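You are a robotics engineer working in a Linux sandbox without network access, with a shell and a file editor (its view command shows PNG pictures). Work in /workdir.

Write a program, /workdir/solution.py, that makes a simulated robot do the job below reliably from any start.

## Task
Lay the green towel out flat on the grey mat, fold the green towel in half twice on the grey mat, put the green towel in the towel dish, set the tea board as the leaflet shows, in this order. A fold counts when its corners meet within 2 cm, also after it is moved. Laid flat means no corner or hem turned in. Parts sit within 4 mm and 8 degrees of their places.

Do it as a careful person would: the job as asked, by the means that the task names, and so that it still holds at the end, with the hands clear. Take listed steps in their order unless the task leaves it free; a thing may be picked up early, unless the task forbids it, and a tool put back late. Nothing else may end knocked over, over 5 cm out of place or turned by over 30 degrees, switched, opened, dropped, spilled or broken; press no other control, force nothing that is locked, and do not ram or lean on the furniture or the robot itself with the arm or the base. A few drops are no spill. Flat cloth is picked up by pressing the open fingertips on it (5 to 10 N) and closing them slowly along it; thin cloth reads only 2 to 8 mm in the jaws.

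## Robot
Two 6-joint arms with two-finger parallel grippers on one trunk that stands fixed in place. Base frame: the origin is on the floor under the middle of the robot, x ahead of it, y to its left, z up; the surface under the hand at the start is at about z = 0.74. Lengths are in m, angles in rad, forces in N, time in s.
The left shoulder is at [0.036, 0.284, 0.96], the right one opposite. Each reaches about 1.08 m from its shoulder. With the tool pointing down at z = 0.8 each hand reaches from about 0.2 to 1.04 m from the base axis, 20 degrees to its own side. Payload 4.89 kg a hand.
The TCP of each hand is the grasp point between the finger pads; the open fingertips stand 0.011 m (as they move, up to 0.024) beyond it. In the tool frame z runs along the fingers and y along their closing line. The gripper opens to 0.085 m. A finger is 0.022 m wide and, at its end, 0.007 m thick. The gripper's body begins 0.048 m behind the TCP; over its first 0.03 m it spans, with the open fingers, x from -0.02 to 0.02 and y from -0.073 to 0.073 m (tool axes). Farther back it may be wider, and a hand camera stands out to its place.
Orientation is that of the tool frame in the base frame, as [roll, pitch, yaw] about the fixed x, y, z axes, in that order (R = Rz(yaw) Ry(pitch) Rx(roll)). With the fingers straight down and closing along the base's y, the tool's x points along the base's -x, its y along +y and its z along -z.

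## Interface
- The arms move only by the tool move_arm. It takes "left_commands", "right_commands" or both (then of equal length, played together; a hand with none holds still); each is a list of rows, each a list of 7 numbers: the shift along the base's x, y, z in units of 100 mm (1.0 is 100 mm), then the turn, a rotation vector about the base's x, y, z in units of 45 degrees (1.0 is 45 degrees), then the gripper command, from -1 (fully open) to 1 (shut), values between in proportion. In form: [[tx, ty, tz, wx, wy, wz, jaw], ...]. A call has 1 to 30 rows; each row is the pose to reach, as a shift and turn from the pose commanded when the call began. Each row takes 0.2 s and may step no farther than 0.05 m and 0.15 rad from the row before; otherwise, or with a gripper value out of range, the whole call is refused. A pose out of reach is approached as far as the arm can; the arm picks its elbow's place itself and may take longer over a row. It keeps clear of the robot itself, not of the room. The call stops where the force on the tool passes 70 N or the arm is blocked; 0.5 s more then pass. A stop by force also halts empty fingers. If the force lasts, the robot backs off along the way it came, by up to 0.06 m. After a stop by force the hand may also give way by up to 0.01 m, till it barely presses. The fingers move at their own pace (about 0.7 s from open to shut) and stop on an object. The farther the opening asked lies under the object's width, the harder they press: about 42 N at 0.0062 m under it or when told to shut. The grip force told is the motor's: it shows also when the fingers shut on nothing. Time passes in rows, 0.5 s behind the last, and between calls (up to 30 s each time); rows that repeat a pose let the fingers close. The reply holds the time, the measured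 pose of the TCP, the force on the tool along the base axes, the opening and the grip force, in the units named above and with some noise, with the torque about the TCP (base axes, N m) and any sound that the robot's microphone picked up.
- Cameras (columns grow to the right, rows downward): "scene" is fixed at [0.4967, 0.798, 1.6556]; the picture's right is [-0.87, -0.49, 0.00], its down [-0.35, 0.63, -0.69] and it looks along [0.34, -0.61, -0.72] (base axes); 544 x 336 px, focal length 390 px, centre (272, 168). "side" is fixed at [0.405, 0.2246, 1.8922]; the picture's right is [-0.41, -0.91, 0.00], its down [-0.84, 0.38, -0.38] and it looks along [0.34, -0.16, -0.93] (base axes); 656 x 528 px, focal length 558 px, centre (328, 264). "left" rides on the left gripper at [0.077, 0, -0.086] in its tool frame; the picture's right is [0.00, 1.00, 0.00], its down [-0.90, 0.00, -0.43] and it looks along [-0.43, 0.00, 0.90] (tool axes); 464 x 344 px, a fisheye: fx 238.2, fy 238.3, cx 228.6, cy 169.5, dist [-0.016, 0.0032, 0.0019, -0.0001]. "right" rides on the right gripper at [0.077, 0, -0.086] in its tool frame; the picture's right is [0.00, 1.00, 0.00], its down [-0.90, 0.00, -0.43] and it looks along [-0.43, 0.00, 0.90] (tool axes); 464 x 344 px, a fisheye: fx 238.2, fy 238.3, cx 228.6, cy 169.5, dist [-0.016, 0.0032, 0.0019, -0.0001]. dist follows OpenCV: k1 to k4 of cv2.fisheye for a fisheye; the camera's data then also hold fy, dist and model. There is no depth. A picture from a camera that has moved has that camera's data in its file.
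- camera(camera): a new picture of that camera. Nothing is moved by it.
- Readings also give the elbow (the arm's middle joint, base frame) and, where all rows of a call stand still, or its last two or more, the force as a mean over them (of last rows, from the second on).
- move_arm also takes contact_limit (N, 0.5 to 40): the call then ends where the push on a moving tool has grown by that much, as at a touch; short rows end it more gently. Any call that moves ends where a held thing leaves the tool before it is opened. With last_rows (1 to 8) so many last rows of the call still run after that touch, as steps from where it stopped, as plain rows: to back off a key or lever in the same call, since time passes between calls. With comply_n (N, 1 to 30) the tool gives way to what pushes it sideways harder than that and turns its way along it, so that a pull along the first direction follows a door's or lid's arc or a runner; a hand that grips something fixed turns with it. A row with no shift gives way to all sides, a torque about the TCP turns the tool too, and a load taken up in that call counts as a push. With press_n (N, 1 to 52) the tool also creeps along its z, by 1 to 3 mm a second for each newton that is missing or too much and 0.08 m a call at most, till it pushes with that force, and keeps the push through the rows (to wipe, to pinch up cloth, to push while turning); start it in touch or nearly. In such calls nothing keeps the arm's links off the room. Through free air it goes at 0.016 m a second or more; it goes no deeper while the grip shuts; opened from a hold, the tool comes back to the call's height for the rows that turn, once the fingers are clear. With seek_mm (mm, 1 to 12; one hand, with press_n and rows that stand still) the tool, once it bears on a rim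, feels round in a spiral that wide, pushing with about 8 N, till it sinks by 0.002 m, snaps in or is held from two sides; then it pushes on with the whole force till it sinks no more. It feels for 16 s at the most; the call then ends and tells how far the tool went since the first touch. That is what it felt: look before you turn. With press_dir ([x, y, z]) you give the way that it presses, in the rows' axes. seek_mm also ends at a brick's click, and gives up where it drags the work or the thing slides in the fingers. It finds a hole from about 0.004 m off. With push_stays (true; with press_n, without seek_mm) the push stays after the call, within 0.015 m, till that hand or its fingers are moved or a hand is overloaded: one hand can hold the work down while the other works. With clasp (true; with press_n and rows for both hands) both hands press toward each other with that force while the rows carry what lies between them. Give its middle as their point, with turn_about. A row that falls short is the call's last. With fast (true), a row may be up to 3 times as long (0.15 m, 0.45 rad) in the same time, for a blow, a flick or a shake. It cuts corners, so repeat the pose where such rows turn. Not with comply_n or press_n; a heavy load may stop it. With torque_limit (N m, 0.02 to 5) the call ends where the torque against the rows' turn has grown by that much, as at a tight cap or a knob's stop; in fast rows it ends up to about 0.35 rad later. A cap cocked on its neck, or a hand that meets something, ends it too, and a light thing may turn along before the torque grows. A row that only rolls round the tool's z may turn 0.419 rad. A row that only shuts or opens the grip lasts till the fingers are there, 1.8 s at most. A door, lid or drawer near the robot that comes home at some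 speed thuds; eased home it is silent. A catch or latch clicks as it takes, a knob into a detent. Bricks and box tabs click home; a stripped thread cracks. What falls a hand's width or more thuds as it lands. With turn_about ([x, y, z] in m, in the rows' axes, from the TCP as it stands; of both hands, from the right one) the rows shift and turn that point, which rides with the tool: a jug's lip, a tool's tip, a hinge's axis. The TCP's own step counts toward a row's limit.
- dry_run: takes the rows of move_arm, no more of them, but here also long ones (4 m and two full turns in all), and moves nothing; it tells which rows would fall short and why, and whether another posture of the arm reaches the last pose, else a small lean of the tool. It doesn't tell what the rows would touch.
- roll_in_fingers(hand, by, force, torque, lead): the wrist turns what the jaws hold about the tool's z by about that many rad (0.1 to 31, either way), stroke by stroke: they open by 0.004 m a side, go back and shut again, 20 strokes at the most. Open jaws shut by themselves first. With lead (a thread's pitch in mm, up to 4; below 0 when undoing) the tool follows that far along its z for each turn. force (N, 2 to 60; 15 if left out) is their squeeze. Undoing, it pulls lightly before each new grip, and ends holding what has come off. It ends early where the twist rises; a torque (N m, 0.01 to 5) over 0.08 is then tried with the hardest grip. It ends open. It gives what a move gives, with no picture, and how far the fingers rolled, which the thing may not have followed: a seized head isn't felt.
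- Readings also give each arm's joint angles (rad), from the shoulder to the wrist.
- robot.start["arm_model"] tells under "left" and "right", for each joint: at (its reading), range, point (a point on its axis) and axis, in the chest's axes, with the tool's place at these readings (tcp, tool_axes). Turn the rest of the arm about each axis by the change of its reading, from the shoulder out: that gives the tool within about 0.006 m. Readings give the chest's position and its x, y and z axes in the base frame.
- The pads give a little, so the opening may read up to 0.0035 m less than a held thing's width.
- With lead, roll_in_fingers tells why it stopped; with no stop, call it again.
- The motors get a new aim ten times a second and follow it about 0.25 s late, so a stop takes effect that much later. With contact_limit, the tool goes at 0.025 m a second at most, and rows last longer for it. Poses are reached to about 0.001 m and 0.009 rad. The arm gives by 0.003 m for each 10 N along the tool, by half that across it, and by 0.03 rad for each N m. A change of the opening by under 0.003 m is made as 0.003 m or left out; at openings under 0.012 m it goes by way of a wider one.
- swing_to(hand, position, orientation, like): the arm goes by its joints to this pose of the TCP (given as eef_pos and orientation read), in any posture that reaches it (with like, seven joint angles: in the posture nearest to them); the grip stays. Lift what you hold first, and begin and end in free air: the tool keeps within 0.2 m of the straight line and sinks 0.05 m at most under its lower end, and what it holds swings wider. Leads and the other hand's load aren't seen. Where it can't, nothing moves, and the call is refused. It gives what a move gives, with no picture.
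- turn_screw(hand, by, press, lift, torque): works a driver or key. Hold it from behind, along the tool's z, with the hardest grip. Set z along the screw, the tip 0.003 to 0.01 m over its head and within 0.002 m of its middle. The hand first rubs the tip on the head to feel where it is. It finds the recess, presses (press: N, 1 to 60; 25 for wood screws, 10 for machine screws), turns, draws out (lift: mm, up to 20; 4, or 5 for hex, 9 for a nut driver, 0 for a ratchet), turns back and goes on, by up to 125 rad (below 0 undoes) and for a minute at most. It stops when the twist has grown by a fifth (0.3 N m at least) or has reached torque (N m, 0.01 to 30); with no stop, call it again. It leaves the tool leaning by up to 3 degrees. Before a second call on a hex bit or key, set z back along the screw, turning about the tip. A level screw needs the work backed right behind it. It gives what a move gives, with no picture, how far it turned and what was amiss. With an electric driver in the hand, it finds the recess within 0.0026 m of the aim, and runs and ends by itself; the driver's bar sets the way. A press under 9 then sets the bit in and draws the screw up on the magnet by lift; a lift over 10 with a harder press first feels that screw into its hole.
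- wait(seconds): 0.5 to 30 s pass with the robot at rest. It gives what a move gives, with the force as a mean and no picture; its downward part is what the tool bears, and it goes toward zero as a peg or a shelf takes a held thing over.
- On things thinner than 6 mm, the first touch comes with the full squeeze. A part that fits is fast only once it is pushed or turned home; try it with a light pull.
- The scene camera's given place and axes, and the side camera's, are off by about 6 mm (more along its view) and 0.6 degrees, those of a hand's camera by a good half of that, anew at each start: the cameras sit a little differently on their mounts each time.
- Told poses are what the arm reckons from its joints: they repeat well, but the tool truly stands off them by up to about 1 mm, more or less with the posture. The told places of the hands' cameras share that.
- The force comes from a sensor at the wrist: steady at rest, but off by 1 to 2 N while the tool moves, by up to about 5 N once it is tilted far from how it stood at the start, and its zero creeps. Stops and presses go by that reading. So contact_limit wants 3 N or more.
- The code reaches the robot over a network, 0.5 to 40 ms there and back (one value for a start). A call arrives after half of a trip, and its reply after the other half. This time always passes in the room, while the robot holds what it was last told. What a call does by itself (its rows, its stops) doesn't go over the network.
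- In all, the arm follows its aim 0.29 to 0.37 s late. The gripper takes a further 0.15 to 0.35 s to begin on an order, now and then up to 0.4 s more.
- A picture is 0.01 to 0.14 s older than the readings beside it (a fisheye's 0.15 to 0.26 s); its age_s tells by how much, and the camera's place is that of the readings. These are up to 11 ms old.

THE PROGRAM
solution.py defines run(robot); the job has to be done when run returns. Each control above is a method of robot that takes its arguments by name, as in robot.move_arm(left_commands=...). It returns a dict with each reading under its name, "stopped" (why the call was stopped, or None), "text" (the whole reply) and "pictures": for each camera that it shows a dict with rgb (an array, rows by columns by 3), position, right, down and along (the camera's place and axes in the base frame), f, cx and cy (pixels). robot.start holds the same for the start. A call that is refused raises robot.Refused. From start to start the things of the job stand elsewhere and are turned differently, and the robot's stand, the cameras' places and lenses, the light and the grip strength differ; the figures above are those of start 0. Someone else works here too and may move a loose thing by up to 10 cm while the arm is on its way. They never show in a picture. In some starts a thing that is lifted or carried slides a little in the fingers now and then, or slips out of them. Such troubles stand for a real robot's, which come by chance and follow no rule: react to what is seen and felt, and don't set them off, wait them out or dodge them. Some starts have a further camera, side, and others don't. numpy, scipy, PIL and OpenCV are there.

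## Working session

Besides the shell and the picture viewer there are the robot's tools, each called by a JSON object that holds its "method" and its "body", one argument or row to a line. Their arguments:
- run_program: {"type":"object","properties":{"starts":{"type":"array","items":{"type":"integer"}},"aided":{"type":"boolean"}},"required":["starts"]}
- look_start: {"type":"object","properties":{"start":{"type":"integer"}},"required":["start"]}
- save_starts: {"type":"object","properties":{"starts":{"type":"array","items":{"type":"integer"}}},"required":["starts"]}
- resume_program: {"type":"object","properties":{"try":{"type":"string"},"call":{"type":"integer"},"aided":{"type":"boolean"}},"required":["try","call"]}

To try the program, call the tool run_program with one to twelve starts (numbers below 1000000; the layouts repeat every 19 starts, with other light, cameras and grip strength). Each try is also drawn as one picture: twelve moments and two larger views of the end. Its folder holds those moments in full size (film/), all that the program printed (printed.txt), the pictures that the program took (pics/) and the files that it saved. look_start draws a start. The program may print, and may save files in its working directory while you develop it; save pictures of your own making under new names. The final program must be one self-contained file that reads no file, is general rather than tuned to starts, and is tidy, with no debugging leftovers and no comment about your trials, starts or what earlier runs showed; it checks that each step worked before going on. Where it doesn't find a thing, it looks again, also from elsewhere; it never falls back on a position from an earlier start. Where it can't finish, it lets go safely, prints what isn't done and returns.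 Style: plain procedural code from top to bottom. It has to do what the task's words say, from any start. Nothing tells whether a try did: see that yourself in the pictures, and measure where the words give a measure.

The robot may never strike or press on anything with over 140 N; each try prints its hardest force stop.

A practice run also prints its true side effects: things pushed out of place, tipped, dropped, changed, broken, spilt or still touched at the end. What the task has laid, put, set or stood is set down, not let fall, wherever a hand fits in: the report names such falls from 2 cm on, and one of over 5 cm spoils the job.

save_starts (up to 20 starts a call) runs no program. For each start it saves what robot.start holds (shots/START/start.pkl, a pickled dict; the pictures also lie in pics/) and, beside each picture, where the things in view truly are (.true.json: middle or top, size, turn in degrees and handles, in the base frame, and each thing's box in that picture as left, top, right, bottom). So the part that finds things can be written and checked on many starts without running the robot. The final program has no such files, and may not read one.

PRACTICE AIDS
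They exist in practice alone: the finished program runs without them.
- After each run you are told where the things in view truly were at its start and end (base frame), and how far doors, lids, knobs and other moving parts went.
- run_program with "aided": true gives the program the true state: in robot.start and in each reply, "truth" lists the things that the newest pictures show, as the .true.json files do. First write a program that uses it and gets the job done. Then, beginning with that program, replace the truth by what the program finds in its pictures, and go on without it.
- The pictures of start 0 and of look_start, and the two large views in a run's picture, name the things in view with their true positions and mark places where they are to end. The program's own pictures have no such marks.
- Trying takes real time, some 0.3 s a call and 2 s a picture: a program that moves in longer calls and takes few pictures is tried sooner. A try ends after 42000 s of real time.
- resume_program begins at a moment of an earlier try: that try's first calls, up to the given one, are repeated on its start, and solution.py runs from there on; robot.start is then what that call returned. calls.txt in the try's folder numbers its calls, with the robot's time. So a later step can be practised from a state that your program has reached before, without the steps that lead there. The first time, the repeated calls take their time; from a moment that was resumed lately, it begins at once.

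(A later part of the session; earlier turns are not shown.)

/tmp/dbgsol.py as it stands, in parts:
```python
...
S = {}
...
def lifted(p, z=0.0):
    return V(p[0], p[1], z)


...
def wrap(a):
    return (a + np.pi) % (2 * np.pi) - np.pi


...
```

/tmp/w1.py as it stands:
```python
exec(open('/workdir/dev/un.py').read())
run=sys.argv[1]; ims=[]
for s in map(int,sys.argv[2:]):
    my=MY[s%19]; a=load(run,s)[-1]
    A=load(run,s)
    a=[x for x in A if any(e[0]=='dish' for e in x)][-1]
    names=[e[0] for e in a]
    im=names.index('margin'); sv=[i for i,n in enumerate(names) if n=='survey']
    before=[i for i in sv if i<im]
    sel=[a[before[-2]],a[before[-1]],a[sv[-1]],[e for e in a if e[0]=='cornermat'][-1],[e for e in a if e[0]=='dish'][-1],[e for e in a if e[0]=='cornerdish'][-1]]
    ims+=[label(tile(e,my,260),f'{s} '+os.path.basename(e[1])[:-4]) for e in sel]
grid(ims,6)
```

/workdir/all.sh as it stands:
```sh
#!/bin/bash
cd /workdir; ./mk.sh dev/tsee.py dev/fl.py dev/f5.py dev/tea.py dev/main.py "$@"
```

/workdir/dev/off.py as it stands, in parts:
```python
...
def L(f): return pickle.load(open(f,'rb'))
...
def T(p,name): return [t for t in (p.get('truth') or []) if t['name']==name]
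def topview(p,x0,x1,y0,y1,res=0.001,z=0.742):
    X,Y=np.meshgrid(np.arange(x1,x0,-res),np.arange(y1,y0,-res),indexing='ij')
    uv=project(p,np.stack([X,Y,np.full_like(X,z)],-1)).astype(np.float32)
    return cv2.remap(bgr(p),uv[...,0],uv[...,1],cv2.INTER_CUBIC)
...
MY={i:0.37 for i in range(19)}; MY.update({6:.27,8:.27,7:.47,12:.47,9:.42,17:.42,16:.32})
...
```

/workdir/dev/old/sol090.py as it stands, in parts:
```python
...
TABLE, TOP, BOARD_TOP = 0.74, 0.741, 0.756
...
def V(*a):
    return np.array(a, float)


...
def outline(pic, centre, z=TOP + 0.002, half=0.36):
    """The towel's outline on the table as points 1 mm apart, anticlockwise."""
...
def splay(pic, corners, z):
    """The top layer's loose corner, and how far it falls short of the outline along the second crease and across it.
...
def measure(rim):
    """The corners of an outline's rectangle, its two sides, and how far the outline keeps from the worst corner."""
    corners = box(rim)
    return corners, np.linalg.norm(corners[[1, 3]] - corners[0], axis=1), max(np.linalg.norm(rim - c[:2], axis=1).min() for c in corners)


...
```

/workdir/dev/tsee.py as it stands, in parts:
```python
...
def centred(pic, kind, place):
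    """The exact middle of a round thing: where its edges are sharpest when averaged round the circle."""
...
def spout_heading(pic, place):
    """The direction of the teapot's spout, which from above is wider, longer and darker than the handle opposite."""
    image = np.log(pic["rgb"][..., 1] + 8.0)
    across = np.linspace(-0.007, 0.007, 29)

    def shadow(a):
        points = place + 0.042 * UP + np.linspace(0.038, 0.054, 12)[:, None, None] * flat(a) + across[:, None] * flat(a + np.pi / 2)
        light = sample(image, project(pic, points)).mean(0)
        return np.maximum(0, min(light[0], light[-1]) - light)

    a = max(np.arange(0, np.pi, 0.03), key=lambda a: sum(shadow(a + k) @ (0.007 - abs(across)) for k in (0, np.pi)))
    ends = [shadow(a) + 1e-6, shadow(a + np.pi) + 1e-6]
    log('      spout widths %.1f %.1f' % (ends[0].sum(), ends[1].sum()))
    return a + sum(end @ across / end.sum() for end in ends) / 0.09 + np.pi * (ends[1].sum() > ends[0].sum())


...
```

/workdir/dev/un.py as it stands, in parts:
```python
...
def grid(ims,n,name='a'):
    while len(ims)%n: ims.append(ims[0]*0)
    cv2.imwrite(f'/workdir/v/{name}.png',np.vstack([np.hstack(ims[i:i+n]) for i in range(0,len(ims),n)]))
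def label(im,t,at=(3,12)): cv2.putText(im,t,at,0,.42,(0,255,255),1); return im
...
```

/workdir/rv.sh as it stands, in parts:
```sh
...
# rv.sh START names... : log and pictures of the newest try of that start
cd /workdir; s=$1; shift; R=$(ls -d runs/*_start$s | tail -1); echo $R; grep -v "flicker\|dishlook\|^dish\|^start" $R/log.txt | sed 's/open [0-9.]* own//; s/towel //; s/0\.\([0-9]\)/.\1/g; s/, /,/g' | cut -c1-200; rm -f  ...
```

{"method": "run_program", "body": {
  "starts": [175,163,159,156,161,164,169,176],
  "aided": true
}}

```text
start 175: the program ran to its end; ended at 174 s after 97 calls; force stops 0; side effects: none; picture: runs/091_start175/film.png
truly, at the start (base frame, m): green towel middle [0.939, -0.208, 0.761], its own corners [[0.978, -0.146, 0.741], [1.016, -0.274, 0.741], [0.872, -0.194, 0.767], [0.874, -0.117, 0.741]], 26% lying open; grey mat top [0.81, 0.37, 0.741], turned -90.0 degrees; towel dish top [0.885, 0.027, 0.744], turned -90.0 degrees; tea board middle [0.676, 0.118, 0.751], turned -179.0 degrees; clay teapot middle [0.705, -0.164, 0.766], turned -89.0 degrees; tea strainer middle [0.696, -0.267, 0.759], turned -53.0 degrees; teapot lid middle [0.778, -0.276, 0.756], turned -174.0 degrees; tasting cup middle [0.666, -0.066, 0.757], turned -114.0 degrees; tasting cup middle [0.618, -0.192, 0.757], turned -73.0 degrees; tasting cup middle [0.617, -0.295, 0.757], turned -126.0 degrees; leaflet middle [0.57, -0.447, 0.873], turned 0.0 degrees; brown sugar jar middle [0.605, -0.605, 0.807], turned 0.0 degrees
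truly, at the end (base frame, m): green towel middle [0.939, -0.208, 0.761], its own corners [[0.978, -0.146, 0.741], [1.016, -0.274, 0.741], [0.872, -0.194, 0.767], [0.874, -0.117, 0.741]], 26% lying open; grey mat top [0.81, 0.37, 0.741], turned -90.0 degrees; towel dish top [0.885, 0.027, 0.744], turned -90.0 degrees; tea board middle [0.676, 0.118, 0.751], turned -179.0 degrees; clay teapot middle [0.677, 0.082, 0.782], turned -178.0 degrees; tea strainer middle [0.678, 0.083, 0.798], turned -47.0 degrees; teapot lid middle [0.677, 0.083, 0.826], turned -167.0 degrees; tasting cup middle [0.666, -0.066, 0.757], turned -114.0 degrees; tasting cup middle [0.618, -0.192, 0.757], turned -73.0 degrees; tasting cup middle [0.617, -0.295, 0.757], turned -126.0 degrees; towel dish middle [0.885, 0.027, 0.75], turned -90.0 degrees

start 163: the program ran to its end; ended at 246 s after 137 calls; force stops 0; side effects: none; picture: runs/091_start163/film.png
truly, at the start (base frame, m): green towel middle [0.939, -0.206, 0.759], its own corners [[0.977, -0.138, 0.741], [1.004, -0.267, 0.741], [0.918, -0.182, 0.778], [0.899, -0.109, 0.741]], 24% lying open; grey mat top [0.81, 0.37, 0.741], turned -90.0 degrees; towel dish top [0.885, 0.027, 0.744], turned -90.0 degrees; tea board middle [0.679, 0.022, 0.75], turned -91.0 degrees; clay teapot middle [0.704, -0.154, 0.766], turned 91.0 degrees; tea strainer middle [0.732, -0.251, 0.759], turned 156.0 degrees; teapot lid middle [0.807, -0.272, 0.756], turned -81.0 degrees; tasting cup middle [0.618, -0.109, 0.757], turned -95.0 degrees; tasting cup middle [0.605, -0.182, 0.757], turned 79.0 degrees; tasting cup middle [0.62, -0.256, 0.757], turned 82.0 degrees; leaflet middle [0.57, -0.447, 0.873], turned 0.0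 degrees; towel dish middle [0.885, 0.027, 0.75], turned -90.0 degrees; brown sugar jar middle [0.605, -0.605, 0.807], turned 0.0 degrees
truly, at the end (base frame, m): green towel middle [0.939, -0.206, 0.759], its own corners [[0.977, -0.138, 0.741], [1.004, -0.267, 0.741], [0.918, -0.182, 0.778], [0.899, -0.109, 0.741]], 24% lying open; grey mat top [0.81, 0.37, 0.741], turned -90.0 degrees; towel dish top [0.885, 0.027, 0.744], turned -90.0 degrees; tea board middle [0.682, 0.021, 0.75], turned -91.0 degrees; clay teapot middle [0.716, 0.018, 0.782], turned -91.0 degrees; tea strainer middle [0.717, 0.02, 0.797], turned 159.0 degrees; teapot lid middle [0.717, 0.021, 0.826], turned -79.0 degrees; tasting cup middle [0.618, -0.109, 0.757], turned -95.0 degrees; tasting cup middle [0.605, -0.182, 0.757], turned 79.0 degrees; tasting cup middle [0.62, -0.256, 0.757], turned 82.0 degrees; towel dish middle [0.885, 0.027, 0.75], turned -90.0 degrees
set_part, attempt 1: the teapot does not sit in its place
set_part, attempt 2: the teapot does not sit in its place

start 159: the program ran to its end; ended at 174 s after 95 calls; force stops 0; side effects: none; picture: runs/091_start159/film.png
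truly, at the start (base frame, m): green towel middle [0.939, -0.115, 0.761], its own corners [[0.97, -0.043, 0.741], [1.022, -0.169, 0.741], [0.902, -0.136, 0.789], [0.889, -0.007, 0.741]], 31% lying open; grey mat top [0.81, 0.47, 0.741], turned -90.0 degrees; towel dish top [0.885, 0.127, 0.744], turned -90.0 degrees; tea board middle [0.656, 0.155, 0.75], turned -98.0 degrees; clay teapot middle [0.738, -0.051, 0.766], turned -70.0 degrees; tea strainer middle [0.709, -0.165, 0.759], turned -95.0 degrees; teapot lid middle [0.771, -0.174, 0.756], turned -93.0 degrees; tasting cup middle [0.645, 0.01, 0.757], turned -102.0 degrees; tasting cup middle [0.617, -0.105, 0.757], turned 25.0 degrees; tasting cup middle [0.64, -0.188, 0.757], turned 108.0 degrees; leaflet middle [0.57, -0.347, 0.873], turned 0.0 degrees; brown sugar jar middle [0.605, -0.505, 0.807], turned 0.0 degrees
truly, at the end (base frame, m): green towel middle [0.939, -0.115, 0.761], its own corners [[0.97, -0.043, 0.741], [1.022, -0.169, 0.741], [0.902, -0.136, 0.789], [0.889, -0.007, 0.741]], 31% lying open; grey mat top [0.81, 0.47, 0.741], turned -90.0 degrees; towel dish top [0.885, 0.127, 0.744], turned -90.0 degrees; tea board middle [0.656, 0.155, 0.75], turned -98.0 degrees; clay teapot middle [0.693, 0.148, 0.782], turned -98.0 degrees; tea strainer middle [0.693, 0.149, 0.797], turned -101.0 degrees; teapot lid middle [0.693, 0.15, 0.826], turned -85.0 degrees; tasting cup middle [0.645, 0.01, 0.757], turned -102.0 degrees; tasting cup middle [0.617, -0.105, 0.757], turned 25.0 degrees; tasting cup middle [0.64, -0.188, 0.757], turned 108.0 degrees; towel dish middle [0.885, 0.127, 0.75], turned -90.0 degrees

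start 156: the program ran to its end; ended at 172 s after 96 calls; force stops 0; side effects: none; picture: runs/091_start156/film.png
truly, at the start (base frame, m): green towel middle [0.939, -0.207, 0.761], its own corners [[0.978, -0.145, 0.741], [1.016, -0.274, 0.741], [0.872, -0.194, 0.767], [0.874, -0.116, 0.741]], 26% lying open; grey mat top [0.81, 0.37, 0.741], turned -90.0 degrees; towel dish top [0.885, 0.027, 0.744], turned -90.0 degrees; tea board middle [0.676, 0.118, 0.751], turned -179.0 degrees; clay teapot middle [0.705, -0.164, 0.766], turned -89.0 degrees; tea strainer middle [0.696, -0.266, 0.759], turned -53.0 degrees; teapot lid middle [0.778, -0.276, 0.756], turned -174.0 degrees; tasting cup middle [0.666, -0.065, 0.757], turned -114.0 degrees; tasting cup middle [0.618, -0.191, 0.757], turned -73.0 degrees; tasting cup middle [0.618, -0.295, 0.757], turned -125.0 degrees; leaflet middle [0.57, -0.446, 0.873], turned 0.0 degrees; brown sugar jar middle [0.605, -0.605, 0.807], turned 0.0 degrees; pump collar middle [0.495, -0.63, 0.755], turned 0.0 degrees
truly, at the end (base frame, m): green towel middle [0.939, -0.207, 0.761], its own corners [[0.978, -0.145, 0.741], [1.016, -0.274, 0.741], [0.872, -0.194, 0.767], [0.874, -0.116, 0.741]], 26% lying open; grey mat top [0.81, 0.37, 0.741], turned -90.0 degrees; towel dish top [0.885, 0.027, 0.744], turned -90.0 degrees; tea board middle [0.676, 0.118, 0.751], turned -179.0 degrees; clay teapot middle [0.676, 0.082, 0.782], turned -178.0 degrees; tea strainer middle [0.678, 0.083, 0.798], turned -48.0 degrees; teapot lid middle [0.678, 0.082, 0.826], turned -174.0 degrees; tasting cup middle [0.666, -0.065, 0.757], turned -114.0 degrees; tasting cup middle [0.618, -0.191, 0.757], turned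 -73.0 degrees; tasting cup middle [0.618, -0.295, 0.757], turned -125.0 degrees; towel dish middle [0.885, 0.027, 0.75], turned -90.0 degrees

start 161: the program ran to its end; ended at 172 s after 95 calls; force stops 0; side effects: none; picture: runs/091_start161/film.png
truly, at the start (base frame, m): green towel middle [0.942, -0.167, 0.76], its own corners [[0.982, -0.095, 0.741], [1.015, -0.229, 0.741], [0.896, -0.156, 0.774], [0.918, -0.053, 0.741]], 31% lying open; grey mat top [0.81, 0.42, 0.741], turned -90.0 degrees; towel dish top [0.885, 0.077, 0.744], turned -90.0 degrees; tea board middle [0.673, 0.078, 0.75], turned -86.0 degrees; clay teapot middle [0.71, -0.089, 0.766], turned -94.0 degrees; tea strainer middle [0.78, -0.117, 0.759], turned -93.0 degrees; teapot lid middle [0.772, -0.206, 0.756], turned -91.0 degrees; tasting cup middle [0.613, -0.057, 0.757], turned -89.0 degrees; tasting cup middle [0.621, -0.156, 0.757], turned -79.0 degrees; tasting cup middle [0.632, -0.249, 0.757], turned -26.0 degrees; leaflet middle [0.57, -0.397, 0.873], turned 0.0 degrees; brown sugar jar middle [0.605, -0.555, 0.807], turned 0.0 degrees
truly, at the end (base frame, m): green towel middle [0.942, -0.167, 0.76], its own corners [[0.982, -0.095, 0.741], [1.015, -0.229, 0.741], [0.896, -0.156, 0.774], [0.918, -0.053, 0.741]], 31% lying open; grey mat top [0.81, 0.42, 0.741], turned -90.0 degrees; towel dish top [0.885, 0.077, 0.744], turned -90.0 degrees; tea board middle [0.673, 0.078, 0.75], turned -86.0 degrees; clay teapot middle [0.71, 0.078, 0.782], turned -85.0 degrees; tea strainer middle [0.708, 0.078, 0.797], turned -89.0 degrees; teapot lid middle [0.708, 0.079, 0.826], turned -91.0 degrees; tasting cup middle [0.613, -0.057, 0.757],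 turned -89.0 degrees; tasting cup middle [0.621, -0.156, 0.757], turned -79.0 degrees; tasting cup middle [0.632, -0.249, 0.757], turned -26.0 degrees; towel dish middle [0.885, 0.077, 0.75], turned -90.0 degrees

start 164: the program ran to its end; ended at 172 s after 95 calls; force stops 0; side effects: none; picture: runs/091_start164/film.png
truly, at the start (base frame, m): green towel middle [0.932, -0.106, 0.761], its own corners [[0.981, -0.043, 0.741], [1.011, -0.172, 0.743], [0.91, -0.125, 0.792], [0.903, 0.003, 0.742]], 30% lying open; grey mat top [0.81, 0.47, 0.741], turned -90.0 degrees; towel dish top [0.885, 0.127, 0.744], turned -90.0 degrees; tea board middle [0.666, 0.113, 0.75], turned -93.0 degrees; clay teapot middle [0.733, -0.051, 0.766], turned -96.0 degrees; tea strainer middle [0.716, -0.174, 0.759], turned 15.0 degrees; teapot lid middle [0.794, -0.187, 0.756], turned -88.0 degrees; tasting cup middle [0.625, -0.019, 0.757], turned 85.0 degrees; tasting cup middle [0.649, -0.096, 0.757], turned -89.0 degrees; tasting cup middle [0.629, -0.174, 0.757], turned -87.0 degrees; leaflet middle [0.57, -0.346, 0.873], turned 0.0 degrees; brown sugar jar middle [0.605, -0.505, 0.807], turned 0.0 degrees
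truly, at the end (base frame, m): green towel middle [0.932, -0.106, 0.761], its own corners [[0.981, -0.043, 0.741], [1.011, -0.172, 0.743], [0.91, -0.125, 0.792], [0.903, 0.003, 0.742]], 30% lying open; grey mat top [0.81, 0.47, 0.741], turned -90.0 degrees; towel dish top [0.885, 0.127, 0.744], turned -90.0 degrees; tea board middle [0.666, 0.113, 0.75], turned -93.0 degrees; clay teapot middle [0.702, 0.108, 0.782], turned -94.0 degrees; tea strainer middle [0.701, 0.11, 0.797], turned 16.0 degrees; teapot lid middle [0.702, 0.11, 0.826], turned -88.0 degrees; tasting cup middle [0.625, -0.019, 0.757], turned 85.0 degrees; tasting cup middle [0.649, -0.096, 0.757], turned -89.0 degrees; tasting cup middle [0.629, -0.174, 0.757], turned -87.0 degrees; towel dish middle [0.885, 0.127, 0.75], turned -90.0 degrees

start 169: the program ran to its end; ended at 229 s after 128 calls; force stops 0; side effects: none; picture: runs/091_start169/film.png
truly, at the start (base frame, m): green towel middle [0.95, -0.163, 0.761], its own corners [[0.982, -0.097, 0.741], [1.016, -0.218, 0.741], [0.928, -0.16, 0.787], [0.908, -0.069, 0.741]], 25% lying open; grey mat top [0.81, 0.42, 0.741], turned -90.0 degrees; towel dish top [0.885, 0.077, 0.744], turned -90.0 degrees; tea board middle [0.666, 0.088, 0.75], turned 103.0 degrees; clay teapot middle [0.715, -0.099, 0.766], turned -86.0 degrees; tea strainer middle [0.709, -0.228, 0.759], turned -94.0 degrees; teapot lid middle [0.779, -0.194, 0.756], turned -94.0 degrees; tasting cup middle [0.625, -0.068, 0.757], turned -83.0 degrees; tasting cup middle [0.637, -0.159, 0.757], turned -106.0 degrees; tasting cup middle [0.576, -0.243, 0.757], turned 130.0 degrees; leaflet middle [0.57, -0.397, 0.873], turned 0.0 degrees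; towel dish middle [0.885, 0.077, 0.75], turned -90.0 degrees; brown sugar jar middle [0.605, -0.555, 0.807], turned 0.0 degrees; red staff t-shirt middle [0.787, 0.743, 0.786], its own corners (two of the hem, then the upper outer ends) [[0.829, 0.842, 0.742], [0.811, 0.81, 0.741], [0.747, 0.84, 0.77], [0.761, 0.84, 0.744]], the middle of its top edge [0.765, 0.685, 0.818], 12% lying open
truly, at the end (base frame, m): green towel middle [0.95, -0.163, 0.761], its own corners [[0.982, -0.097, 0.741], [1.016, -0.218, 0.741], [0.928, -0.16, 0.787], [0.908, -0.069, 0.741]], 25% lying open; grey mat top [0.81, 0.42, 0.741], turned -90.0 degrees; towel dish top [0.885, 0.077, 0.744], turned -90.0 degrees; tea board middle [0.666, 0.088, 0.75], turned 103.0 degrees; clay teapot middle [0.629, 0.082, 0.782], turned 102.0 degrees; tea strainer middle [0.63, 0.08, 0.797], turned -92.0 degrees; teapot lid middle [0.63, 0.079, 0.826], turned -90.0 degrees; tasting cup middle [0.625, -0.068, 0.757], turned -83.0 degrees; tasting cup middle [0.637, -0.159, 0.757], turned -106.0 degrees; tasting cup middle [0.576, -0.243, 0.757], turned 130.0 degrees; towel dish middle [0.885, 0.077, 0.75], turned -90.0 degrees
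set_part, attempt 1: the teapot does not sit in its place

start 176: the program ran to its end; ended at 249 s after 137 calls; force stops 0; side effects: none; picture: runs/091_start176/film.png
truly, at the start (base frame, m): green towel middle [0.935, -0.214, 0.759], its own corners [[0.974, -0.144, 0.741], [0.998, -0.277, 0.741], [0.902, -0.191, 0.776], [0.895, -0.11, 0.741]], 26% lying open; grey mat top [0.81, 0.37, 0.741], turned -90.0 degrees; towel dish top [0.885, 0.027, 0.744], turned -90.0 degrees; tea board middle [0.676, 0.032, 0.75], turned -82.0 degrees; clay teapot middle [0.726, -0.143, 0.766], turned 94.0 degrees; tea strainer middle [0.732, -0.299, 0.759], turned 3.0 degrees; teapot lid middle [0.779, -0.237, 0.756], turned -95.0 degrees; tasting cup middle [0.651, -0.119, 0.757], turned -86.0 degrees; tasting cup middle [0.622, -0.186, 0.757], turned -79.0 degrees; tasting cup middle [0.649, -0.269, 0.757], turned -10.0 degrees; leaflet middle [0.57, -0.446, 0.873], turned 0.0 degrees; brown sugar jar middle [0.605, -0.605, 0.807], turned 0.0 degrees; towel dish middle [0.885, 0.027, 0.75], turned -90.0 degrees
truly, at the end (base frame, m): green towel middle [0.935, -0.214, 0.759], its own corners [[0.974, -0.144, 0.741], [0.998, -0.277, 0.741], [0.902, -0.191, 0.776], [0.895, -0.11, 0.741]], 26% lying open; grey mat top [0.81, 0.37, 0.741], turned -90.0 degrees; towel dish top [0.885, 0.027, 0.744], turned -90.0 degrees; tea board middle [0.676, 0.032, 0.75], turned -82.0 degrees; clay teapot middle [0.711, 0.034, 0.782], turned -83.0 degrees; tea strainer middle [0.71, 0.036, 0.797], turned -2.0 degrees; teapot lid middle [0.711, 0.036, 0.826], turned -96.0 degrees; tasting cup middle [0.651, -0.119, 0.757], turned -86.0 degrees; tasting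 cup middle [0.622, -0.186, 0.757], turned -79.0 degrees; tasting cup middle [0.649, -0.269, 0.757], turned -10.0 degrees; towel dish middle [0.885, 0.027, 0.75], turned -90.0 degrees
set_part, attempt 1: the teapot does not sit in its place
set_part, attempt 2: the teapot does not sit in its place
```

```bash
cd /workdir; for s in 175 163 159 156 161 164 169 176; do echo == $s; grep "STACK\|OFF\|SITS teapot" runs/091_start$s/log.txt | sed 's/ z[0-9.]* tilt/ t/g; s/STACK //' | awk 'NR>0' | grep -v "^after.*lid [-0-9. ]* ([0-9][0-9]" ; done
```

```text
== 175
   SITS teapot [0.5 0.2] turned 0.9
in pot -0.4 -0.5 (0.6) t 1 ner -2.4 -1.5 (2.8) t 1 lid -2.4 -1.5 (2.8) t 1
in pot -0.4 -0.5 (0.6) t 0 ner -1.4 -1.5 (2.0) t 0 lid -0.4 -1.5 (1.5) t 1
after pot -0.4 -0.5 (0.6) t 1 ner -1.4 -1.5 (2.0) t 1 lid -0.4 -1.5 (1.5) t 1
OFF {'teapot': array([0.5, 0.2]), 'strainer': array([ 1.3, -0.1]), 'lid': array([-1.7,  2.9])}
== 163
   SITS teapot [1.4 2.9] turned 1.1
   SITS teapot [ 2.8 -1.6] turned 0.8
   SITS teapot [ 0.7 -1.7] turned 0.2
in pot 2.4 -2.5 (3.4) t 0 ner 1.4 -1.5 (2.0) t 0 lid 0.4 -0.5 (0.6) t 1
in pot 2.4 -2.5 (3.4) t 0 ner 0.4 -1.5 (1.5) t 0 lid -0.6 -1.5 (1.6) t 1
after pot 2.4 -2.5 (3.4) t 0 ner 0.4 -1.5 (1.5) t 0 lid -0.6 -1.5 (1.6) t 0
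OFF {'teapot': array([ 0.7, -1.7]), 'strainer': array([0.7, 0.9]), 'lid': array([-0.1,  1.8])}
== 159
   SITS teapot [ 1.4 -1. ] turned -0.4
in pot 1.8 1.1 (2.1) t 0 ner 0.5 3.0 (3.0) t 0 lid 0.5 3.0 (3.0) t 0
in pot 1.8 1.1 (2.1) t 0 ner 0.8 1.0 (1.3) t 0 lid -0.2 0.8 (0.9) t 0
after pot 1.8 1.1 (2.1) t 0 ner 0.8 1.0 (1.3) t 0 lid -0.2 0.8 (0.9) t 0
OFF {'teapot': array([ 1.4, -1. ]), 'strainer': array([0.2, 0. ]), 'lid': array([ 5.8, -0.6])}
== 156
   SITS teapot [-0.3 -0.1] turned 1.4
in pot 0.6 -0.5 (0.8) t 0 ner -1.4 -1.5 (2.0) t 0 lid -2.4 -1.5 (2.8) t 0
in pot 0.6 -0.5 (0.8) t 1 ner -1.4 -1.5 (2.0) t 0 lid -1.4 -1.5 (2.0) t 0
after pot 0.6 -0.5 (0.8) t 1 ner -1.4 -1.5 (2.0) t 1 lid -1.4 -0.5 (1.4) t 1
OFF {'teapot': array([-0.3, -0.1]), 'strainer': array([1.1, 0.2]), 'lid': array([0.1, 2.8])}
== 161
   SITS teapot [ 0.7 -0.9] turned 1.3
in pot 2.6 0.4 (2.6) t 0 ner 2.4 -1.6 (2.9) t 0 lid 3.4 -1.7 (3.8) t 0
in pot 2.6 0.4 (2.6) t 0 ner 2.4 -1.6 (2.9) t 0 lid 1.4 -1.5 (2.1) t 0
after pot 2.6 0.4 (2.6) t 0 ner 2.4 -1.6 (2.9) t 0 lid 1.4 -1.5 (2.1) t 0
OFF {'teapot': array([ 0.7, -0.9]), 'strainer': array([-0.4, -1.1]), 'lid': array([-2.1,  2.5])}
== 164
   SITS teapot [-0.2 -1.5] turned 1.3
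in pot 3.1 -0.3 (3.1) t 0 ner 2.2 -1.3 (2.5) t 0 lid 3.2 -1.3 (3.4) t 0
in pot 3.1 -0.3 (3.1) t 0 ner 1.2 -1.4 (1.8) t 0 lid 1.1 -0.4 (1.2) t 0
after pot 3.1 -0.3 (3.1) t 0 ner 1.2 -1.4 (1.8) t 0 lid 1.1 -0.4 (1.2) t 0
OFF {'teapot': array([-0.2, -1.5]), 'strainer': array([-0.3,  0.3]), 'lid': array([-0.3,  2.4])}
== 169
   SITS teapot [-0.2 -2.9] turned -1.3
   SITS teapot [-2.1  1. ] turned -0.1
in pot 2.5 0.9 (2.6) t 0 ner 1.7 2.1 (2.7) t 0 lid 2.0 3.1 (3.6) t 0
in pot 2.5 0.9 (2.6) t 0 ner 0.3 0.4 (0.5) t 0 lid -0.7 0.6 (0.9) t 0
after pot 2.5 0.9 (2.6) t 0 ner 0.3 0.4 (0.5) t 0 lid -0.7 0.6 (0.9) t 0
OFF {'teapot': array([-2.1,  1. ]), 'strainer': array([-1.5,  0. ]), 'lid': array([-2.8, -0.8])}
== 176
   SITS teapot [-2.  2.] turned 5.1
   SITS teapot [-0.3  1.4] turned -4.9
   SITS teapot [-0.3 -1.2] turned -0.4
in pot 2.9 -1.6 (3.3) t 0 ner 0.8 -2.3 (2.4) t 0 lid 0.8 -2.3 (2.4) t 0
in pot 2.9 -1.6 (3.3) t 0 ner 0.8 -2.3 (2.4) t 0 lid 0.9 -1.3 (1.6) t 0
after pot 2.9 -1.6 (3.3) t 0 ner 0.8 -2.3 (2.4) t 0 lid 0.9 -1.3 (1.6) t 0
OFF {'teapot': array([-0.3, -1.2]), 'strainer': array([-0.8,  0.9]), 'lid': array([ 1.6, -0. ])}
```

```bash
cd /workdir; for s in 175 163 159 156 161 164 169 176; do echo $s $(grep -o "spout error.*" runs/091_start$s/log.txt | cut -d' ' -f3); done; cat > /tmp/s1.py <<'E'
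exec(open('/workdir/dev/un.py').read()); exec(open('/workdir/dev/tsee.py').read())
S.update(front=.5,side=-1)
D=[]
for f in sorted(glob.glob('/workdir/runs/0[6-9]*/k*teapot*.pkl')):
    p=L(f); t=T(p,'clay teapot')
    if not t or t[0]['tilt']>3: continue
    t=t[0]; c=lifted(t['centre'],t['foot_top_z'][0])
    if np.linalg.norm((p['position']-c)[:2])>.03: continue
    c=centred(p,'teapot',c); D.append((f,c,np.radians(t['yaw']+180)))
pickle.dump(D,open('/tmp/pots.pk','wb'))
E=np.array([np.degrees(wrap(spout_heading(L(f),c)-a)) for f,c,a in D]); print(len(E),np.sort(E).round(1)[[0,1,2,3,4,5,-6,-5,-4,-3,-2,-1]],np.median(E),E[abs(E)<20].std())
ims=[]
for i in list(np.argsort(-abs(E))[:8])+list(np.argsort(abs(E))[:2]):
    f,c,a=D[i]; im=topview(L(f),c[0]-.06,c[0]+.06,c[1]-.06,c[1]+.06,.0004,c[2]+.042)[:300,:300].copy(); ims.append(label(im,f.split('/')[3]+' %.1f'%E[i]))
grid(ims,5)
E
rm -f v/a.png; python3 /tmp/s1.py
```

```text
175 0.6 0.4 0.5 0.5 0.2 0.3
163 0.3 0.1 0.2 0.2 0.9 -0.1 -0.1 0.6 0.1 0.0 0.9 0.5
159 -0.4 -0.4 -0.4 -0.5 0.1 -0.0
156 0.6 0.5 0.4 0.4 0.7 0.6
161 -0.2 -0.3 -0.1 -0.1 0.5 0.6
164 -0.3 -0.4 -0.3 -0.5 0.7 -0.3
169 -0.2 -0.4 -0.2 -0.3 0.1 0.1 0.1 0.4 0.5
176 0.3 0.1 0.3 0.2 5.1 1.2 5.1 0.1 -0.2 0.0 0.6 0.9
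381 [-0.8 -0.8 -0.8 -0.7 -0.7 -0.7  4.2  4.5  4.9  5.   5.1  5.1] 0.23388210222429182 0.822235993415549
```

View /workdir/v/a.png

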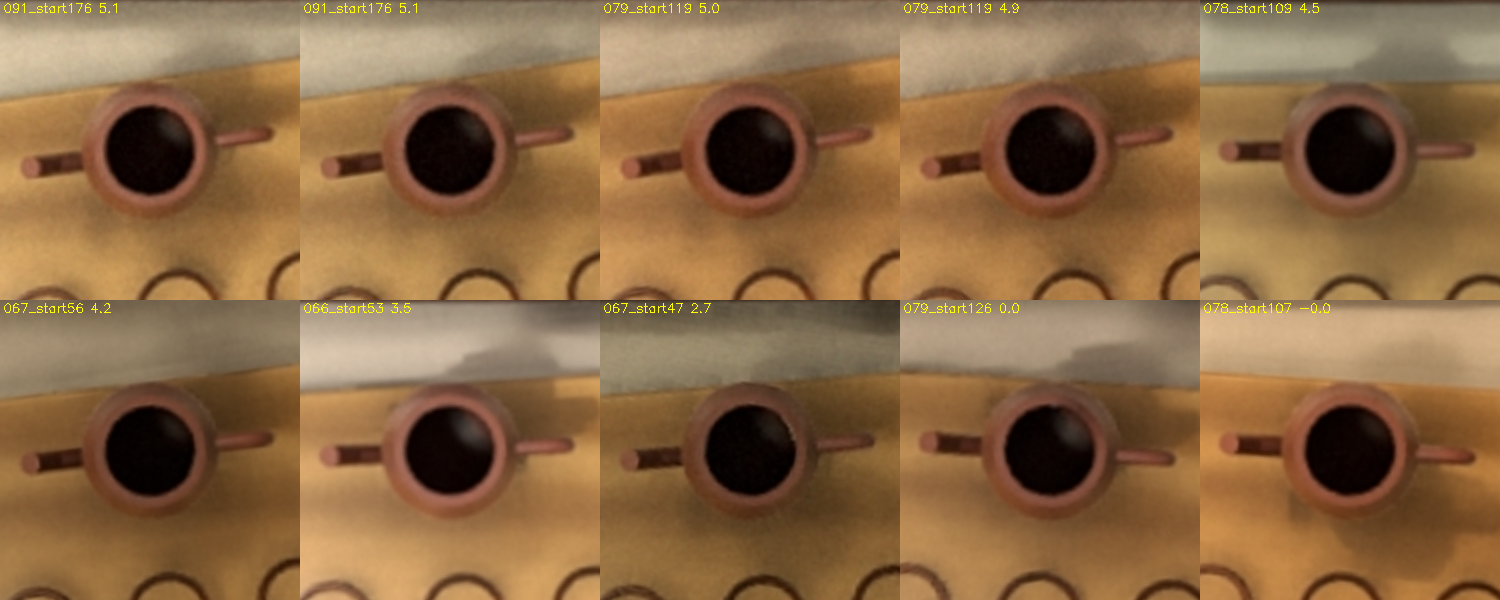

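```bash
cd /workdir; python3 - <<'E'
p='dev/tsee.py'; s=open(p).read()
a="return a + sum(end @ across / end.sum() for end in ends) / 0.09 + np.pi"
assert a in s
s=s.replace(a,"return a + np.average(across, weights=sum(ends)) / 0.046 + np.pi"); open(p,'w').write(s)
E
python3 /tmp/s1.py; for s in 167 168 171 172 173 174 176 178; do echo $s $(cat runs/090_start$s/printed.txt | head -n -1); done; rm -f v/a.png; python3 /tmp/w1.py 090 167 168 171 172 173 174
```

```text
381 [-0.9 -0.8 -0.8 -0.7 -0.7 -0.7  1.3  1.4  1.4  1.5  1.6  1.6] 0.15464102338671612 0.46247896651079634
167 set_part, attempt 1: the teapot has been moved
168
171 set_part, attempt 1: the teapot does not sit in its place set_part, attempt 1: the strainer has been moved
172 set_part, attempt 1: the teapot does not sit in its place set_part, attempt 1: the lid has been moved
173
174
176 set_part, attempt 1: the teapot does not sit in its place
178
```

View /workdir/v/a.png

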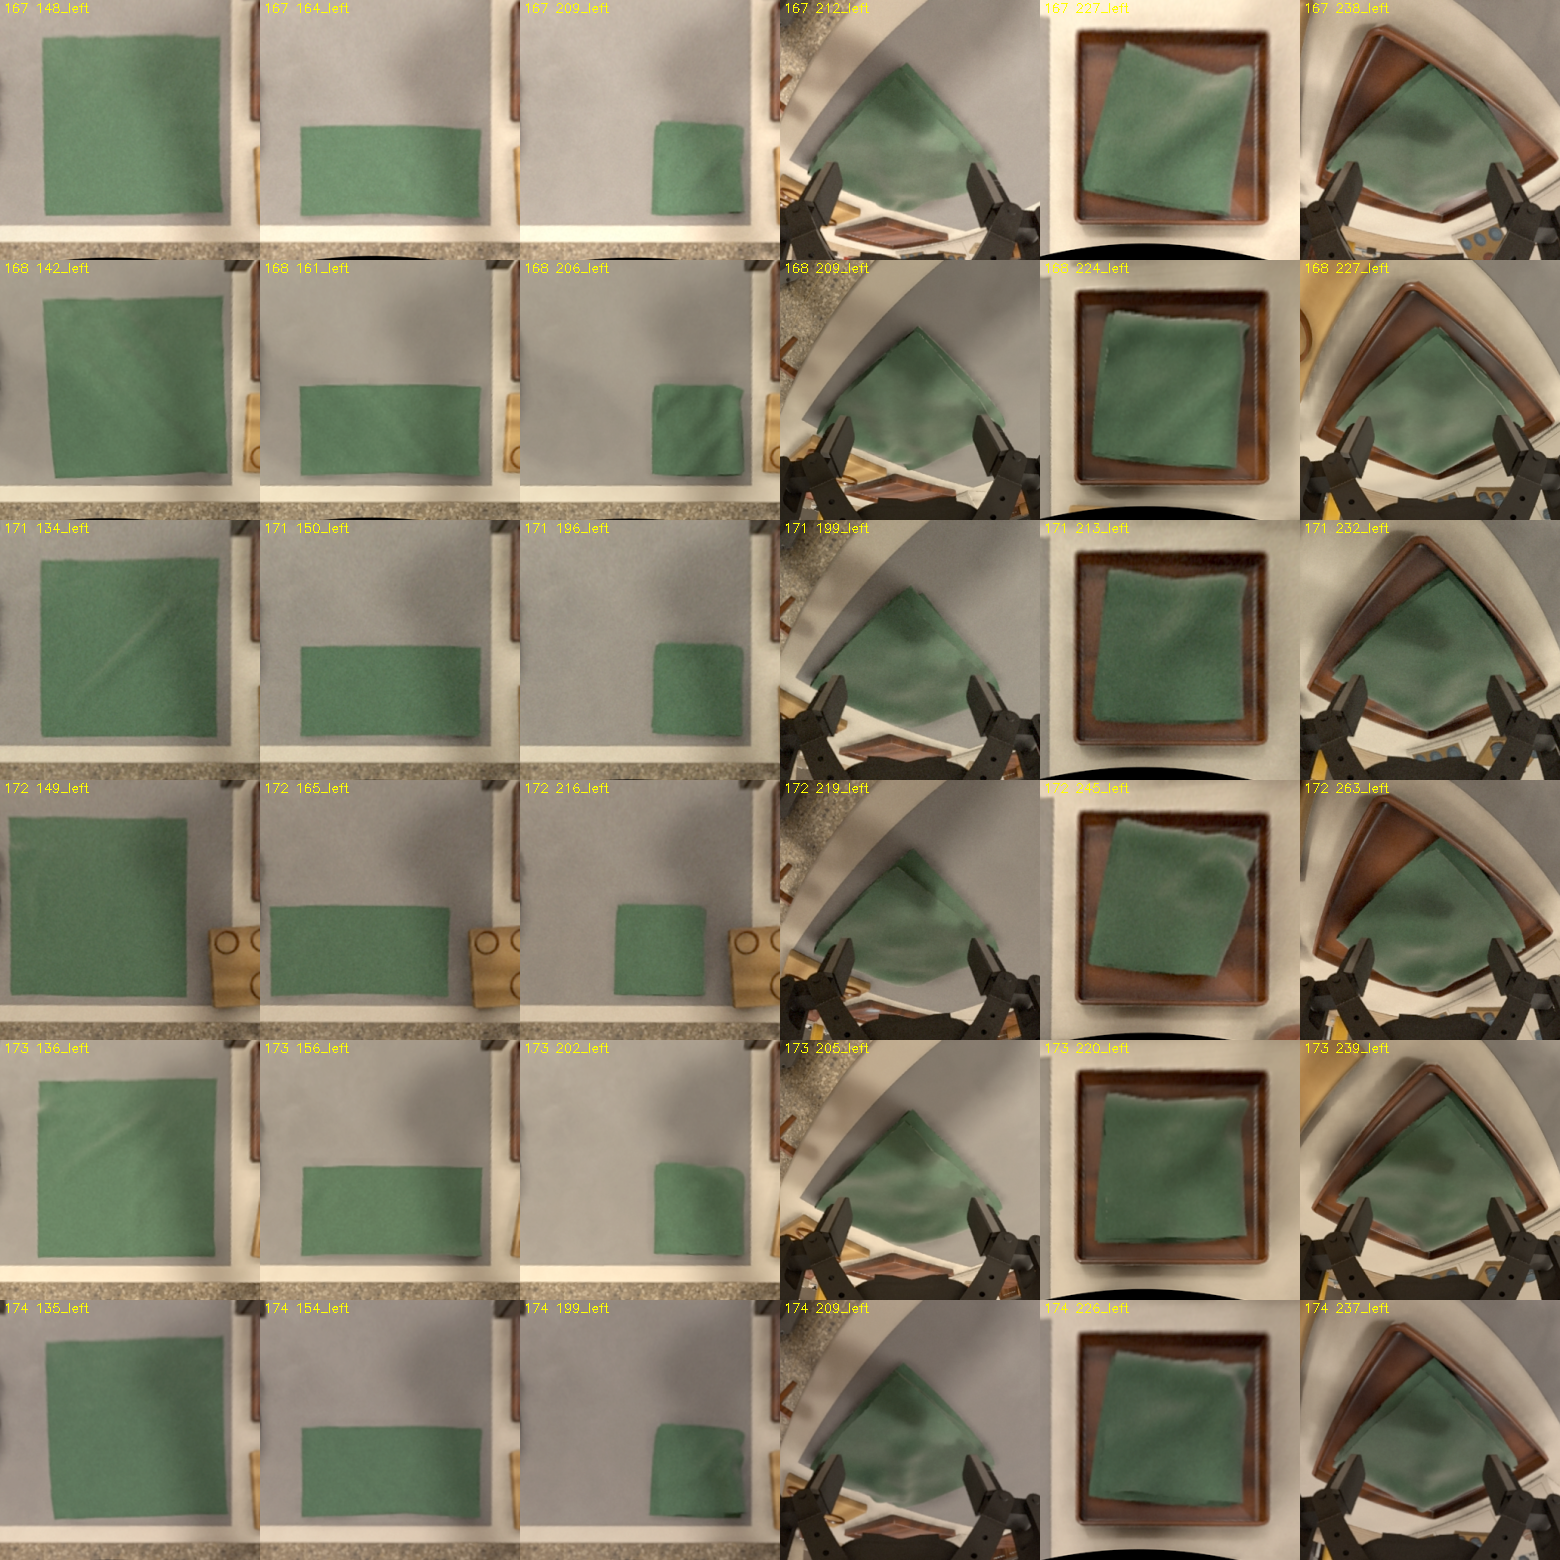

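```bash
cd /workdir; ls runs/088_start*/ | grep pkl | sed 's/^k[0-9]*_//' | sort | uniq -c | sort -rn | head -20; cat /tmp/a6.py | head -30
```

```text
    339 right_hang.pkl
    273 left_hang.pkl
    259 left_walk.pkl
     98 left_smooth.pkl
     76 left_margin.pkl
     74 left_heap.pkl
     67 left_placed.pkl
     67 left_hung.pkl
     60 left_cal.pkl
     45 left_triangle.pkl
     44 left_spread.pkl
     44 left_sheet.pkl
     44 left_laid.pkl
     42 left_cornermat.pkl
     36 right_cal.pkl
     35 left_opened.pkl
     35 left_one.pkl
     34 left_stood.pkl
     34 left_ridge.pkl
     32 left_two.pkl
import sys; sys.path.insert(0,'/tmp'); from a4 import *
rows=[]
for run in sys.argv[1:]:
  for r in parse([run]):
    c=r['c']
    if 'two' not in c or sp(c['two'][0])>45 or len(r['F'])<2: continue
    a=c['two'][0]; F=r['F'][1]
    rows.append((F[1]-F[0],F,round(sp(a)),run+':'+r['s'],f(a[:,0]-a[:,0].min()),f(a[:,1].max()-a[:,1]),r['sp'][:1]))
rows.sort()
print(len(rows))
for x in rows:
    if x[0]>0 or x[2]>19: print(*x)
```

```bash
cd /workdir; cat > /tmp/h1.py <<'E'
exec(open('/workdir/dev/un.py').read()); exec(open('/workdir/dev/old/sol090.py').read())
D=[]
for d in sorted(glob.glob('/workdir/runs/07[6-9]_*')+glob.glob('/workdir/runs/08[1-8]_*')):
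    my=MY[int(d.split('start')[1])%19]; c=None; ok=False
    for f in sorted(glob.glob(d+'/k*.pkl')):
        n=f[:-4].split('_')[-1]
        if n not in('two','placed','dish','indish','carried','cornermat','cornerdish'): continue
        p=L(f); t=T(p,'green towel')
        if not t: continue
        o=np.array(t[0]['own_corners'])
        try:
            if n=='two': c,sd,bl=measure(outline(p,V(.81,my,0))); ok=(sd>[.155,.15]).all() and (sd<[.1672,.1645]).all() and bl<.021 and sd[1]<sd[0]+.0012
            elif n=='cornermat' and c is not None:
                r=splay(p,c,TOP+.002)
                if r and ok: D.append((f,o,r,c))
        except Exception as e: print(f,e)
pickle.dump(D,open('/tmp/h1.pk','wb'))
rows=[]
for f,o,r,c in D:
    if r[2]<.0115 and r[1]<.017:
        rows.append((round(1000*np.linalg.norm(o[:,None]-o,axis=-1).max()),round(1000*r[1]),round(1000*r[2]),'z',((o[:,2]-.741)*1000).round().astype(int).tolist(),'x',((o[:,0]-o[:,0].min())*1000).round().astype(int).tolist(),'y',((o[:,1].max()-o[:,1])*1000).round().astype(int).tolist(),f[14:-19]))
rows.sort(reverse=True); print(len(rows))
for r in rows[:14]: print(*r)
print([ (r[0],max(r[4])) for r in rows[14:]])
E
python3 /tmp/h1.py
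```

```text
/workdir/runs/081_start133/k001_left_two.pkl unsupported operand type(s) for *: 'NoneType' and 'int'
/workdir/runs/081_start133/k002_left_two.pkl unsupported operand type(s) for *: 'NoneType' and 'int'
110
32 15 8 z [11, 3, 4, 1] x [4, 0, 3, 28] y [12, 15, 7, 0] 087_start148/k044
21 13 3 z [5, 4, 2, 1] x [1, 0, 0, 14] y [12, 1, 0, 15] 078_start113/k042
21 11 10 z [6, 6, 2, 1] x [6, 0, 1, 16] y [4, 12, 6, 0] 078_start106/k042
21 9 6 z [5, 4, 2, 1] x [2, 1, 0, 20] y [10, 1, 1, 0] 087_start138/k041
21 8 8 z [6, 6, 2, 1] x [6, 0, 1, 16] y [4, 12, 6, 0] 078_start106/k043
21 8 5 z [4, 1, 2, 1] x [0, 8, 3, 2] y [7, 20, 9, 0] 088_start150/k087
20 7 6 z [1, 8, 2, 2] x [5, 6, 4, 0] y [20, 6, 0, 7] 088_start133/k130
19 16 2 z [1, 10, 1, 1] x [5, 3, 4, 0] y [19, 16, 0, 7] 088_start133/k129
19 11 5 z [7, 8, 3, 1] x [2, 0, 5, 9] y [7, 0, 1, 15] 078_start109/k042
19 7 1 z [7, 8, 3, 1] x [2, 0, 5, 9] y [7, 0, 1, 15] 078_start109/k043
19 1 10 z [7, 4, 1, 1] x [10, 0, 0, 18] y [0, 6, 0, 1] 085_start137/k046
18 17 3 z [6, 1, 2, 3] x [0, 9, 3, 0] y [18, 5, 1, 0] 088_start150/k085
18 15 8 z [1, 7, 2, 1] x [15, 3, 0, 1] y [2, 14, 1, 0] 079_start114/k044
18 15 8 z [1, 7, 2, 1] x [15, 3, 0, 1] y [2, 14, 1, 0] 079_start114/k043
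[(18, 6), (18, 7), (18, 11), (18, 11), (18, 7), (18, 10), (18, 11), (18, 11), (18, 4), (18, 5), (18, 7), (17, 7), (17, 11), (17, 5), (17, 7), (17, 7), (17, 7), (17, 5), (17, 7), (17, 5), (17, 5), (17, 7), (17, 13), (17, 8), (17, 8), (17, 8), (17, 8), (17, 6), (17, 9), (16, 5), (16, 9), (16, 7), (16, 9), (16, 9), (16, 8), (16, 12), (16, 6), (16, 12), (16, 5), (16, 12), (16, 12), (16, 7), (15, 8), (15, 6), (15, 13), (15, 12), (15, 7), (15, 6), (15, 10), (15, 7), (15, 10), (15, 10), (15, 10), (14, 7), (14, 7), (14, 7), (14, 12), (14, 7), (14, 12), (14, 12), (14, 12), (14, 6), (14, 8), (14, 8), (14, 8), (14, 8), (14, 12), (14, 5), (14, 5), (14, 5), (14, 7), (14, 5), (13, 11), (13, 11), (13, 9), (13, 11), (13, 11), (13, 6), (13, 6), (13, 3), (13, 3), (13, 3), (13, 3), (12, 9), (12, 9), (12, 5), (12, 5), (11, 8), (11, 8), (11, 9), (10, 9), (10, 6), (10, 6), (10, 6), (10, 6), (10, 6)]
```

```bash
cd /workdir; ./all.sh && timeout 550 python3 dev/fake.py 1 6 7 9 2>&1 | tail -12 | cut -c1-200; python3 dev/strip.py; diff solution.py dev/old/sol090.py; cp solution.py dev/old/sol092.py
```

```text
The towel lies folded in its dish and the tea board is set.
6 ok 862 gap [0.03, 45.0, 5.0, 3.0] spare {'left': [0.008, 263.0], 'right': [0.017, 11.0]}
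('the towel is not where it was laid',) ['return job(*args)', 'carry(quartered())', 'corners = folded(outline(shot("left", "dish"), dish, TOP + 0']
RESULT {'l': 0.0032}
put_towel_away, attempt 1: the towel is not where it was laid
The towel lies folded in its dish and the tea board is set.
7 ok 861 gap [0.053, 241.0, 0.0, 7.0] spare {'left': [0.007, 243.0], 'right': [0.007, 11.0]}
('the towel is not where it was laid',) ['return job(*args)', 'carry(quartered())', 'corners = folded(outline(shot("left", "dish"), dish, TOP + 0']
RESULT {'l': 0.0032}
put_towel_away, attempt 1: the towel is not where it was laid
The towel lies folded in its dish and the tea board is set.
9 ok 861 gap [0.047, 212.0, 0.0, 4.0] spare {'left': [0.006, 244.0], 'right': [0.005, 24.0]}
unused: [] leftover: [] 1583 lines
685c685
<     return a + np.average(across, weights=sum(ends)) / 0.046 + np.pi * (ends[1].sum() > ends[0].sum())
---
>     return a + sum(end @ across / end.sum() for end in ends) / 0.09 + np.pi * (ends[1].sum() > ends[0].sum())
1523,1526d1522
<     if kind == "lid":
<         # The play of the lid and the strainer in their seats is used to bring both over the middle of the ring.
<         go("right", (p + (high + 0.003) * UP,), step=0.0015, hold=1)
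<         lower_part(p - np.clip(S["off"]["teapot"] + S["off"]["strainer"], -0.003, 0.003), R, 0.008)
1529d1524
<     S["off"][kind] = sits - goal
1540c1535
<     S.update(board=None, off={})
---
>     S["board"] = None
1574c1569
<         persist(put_towel_away, put_down, 20)
---
>         persist(put_towel_away, put_down, 12)
```

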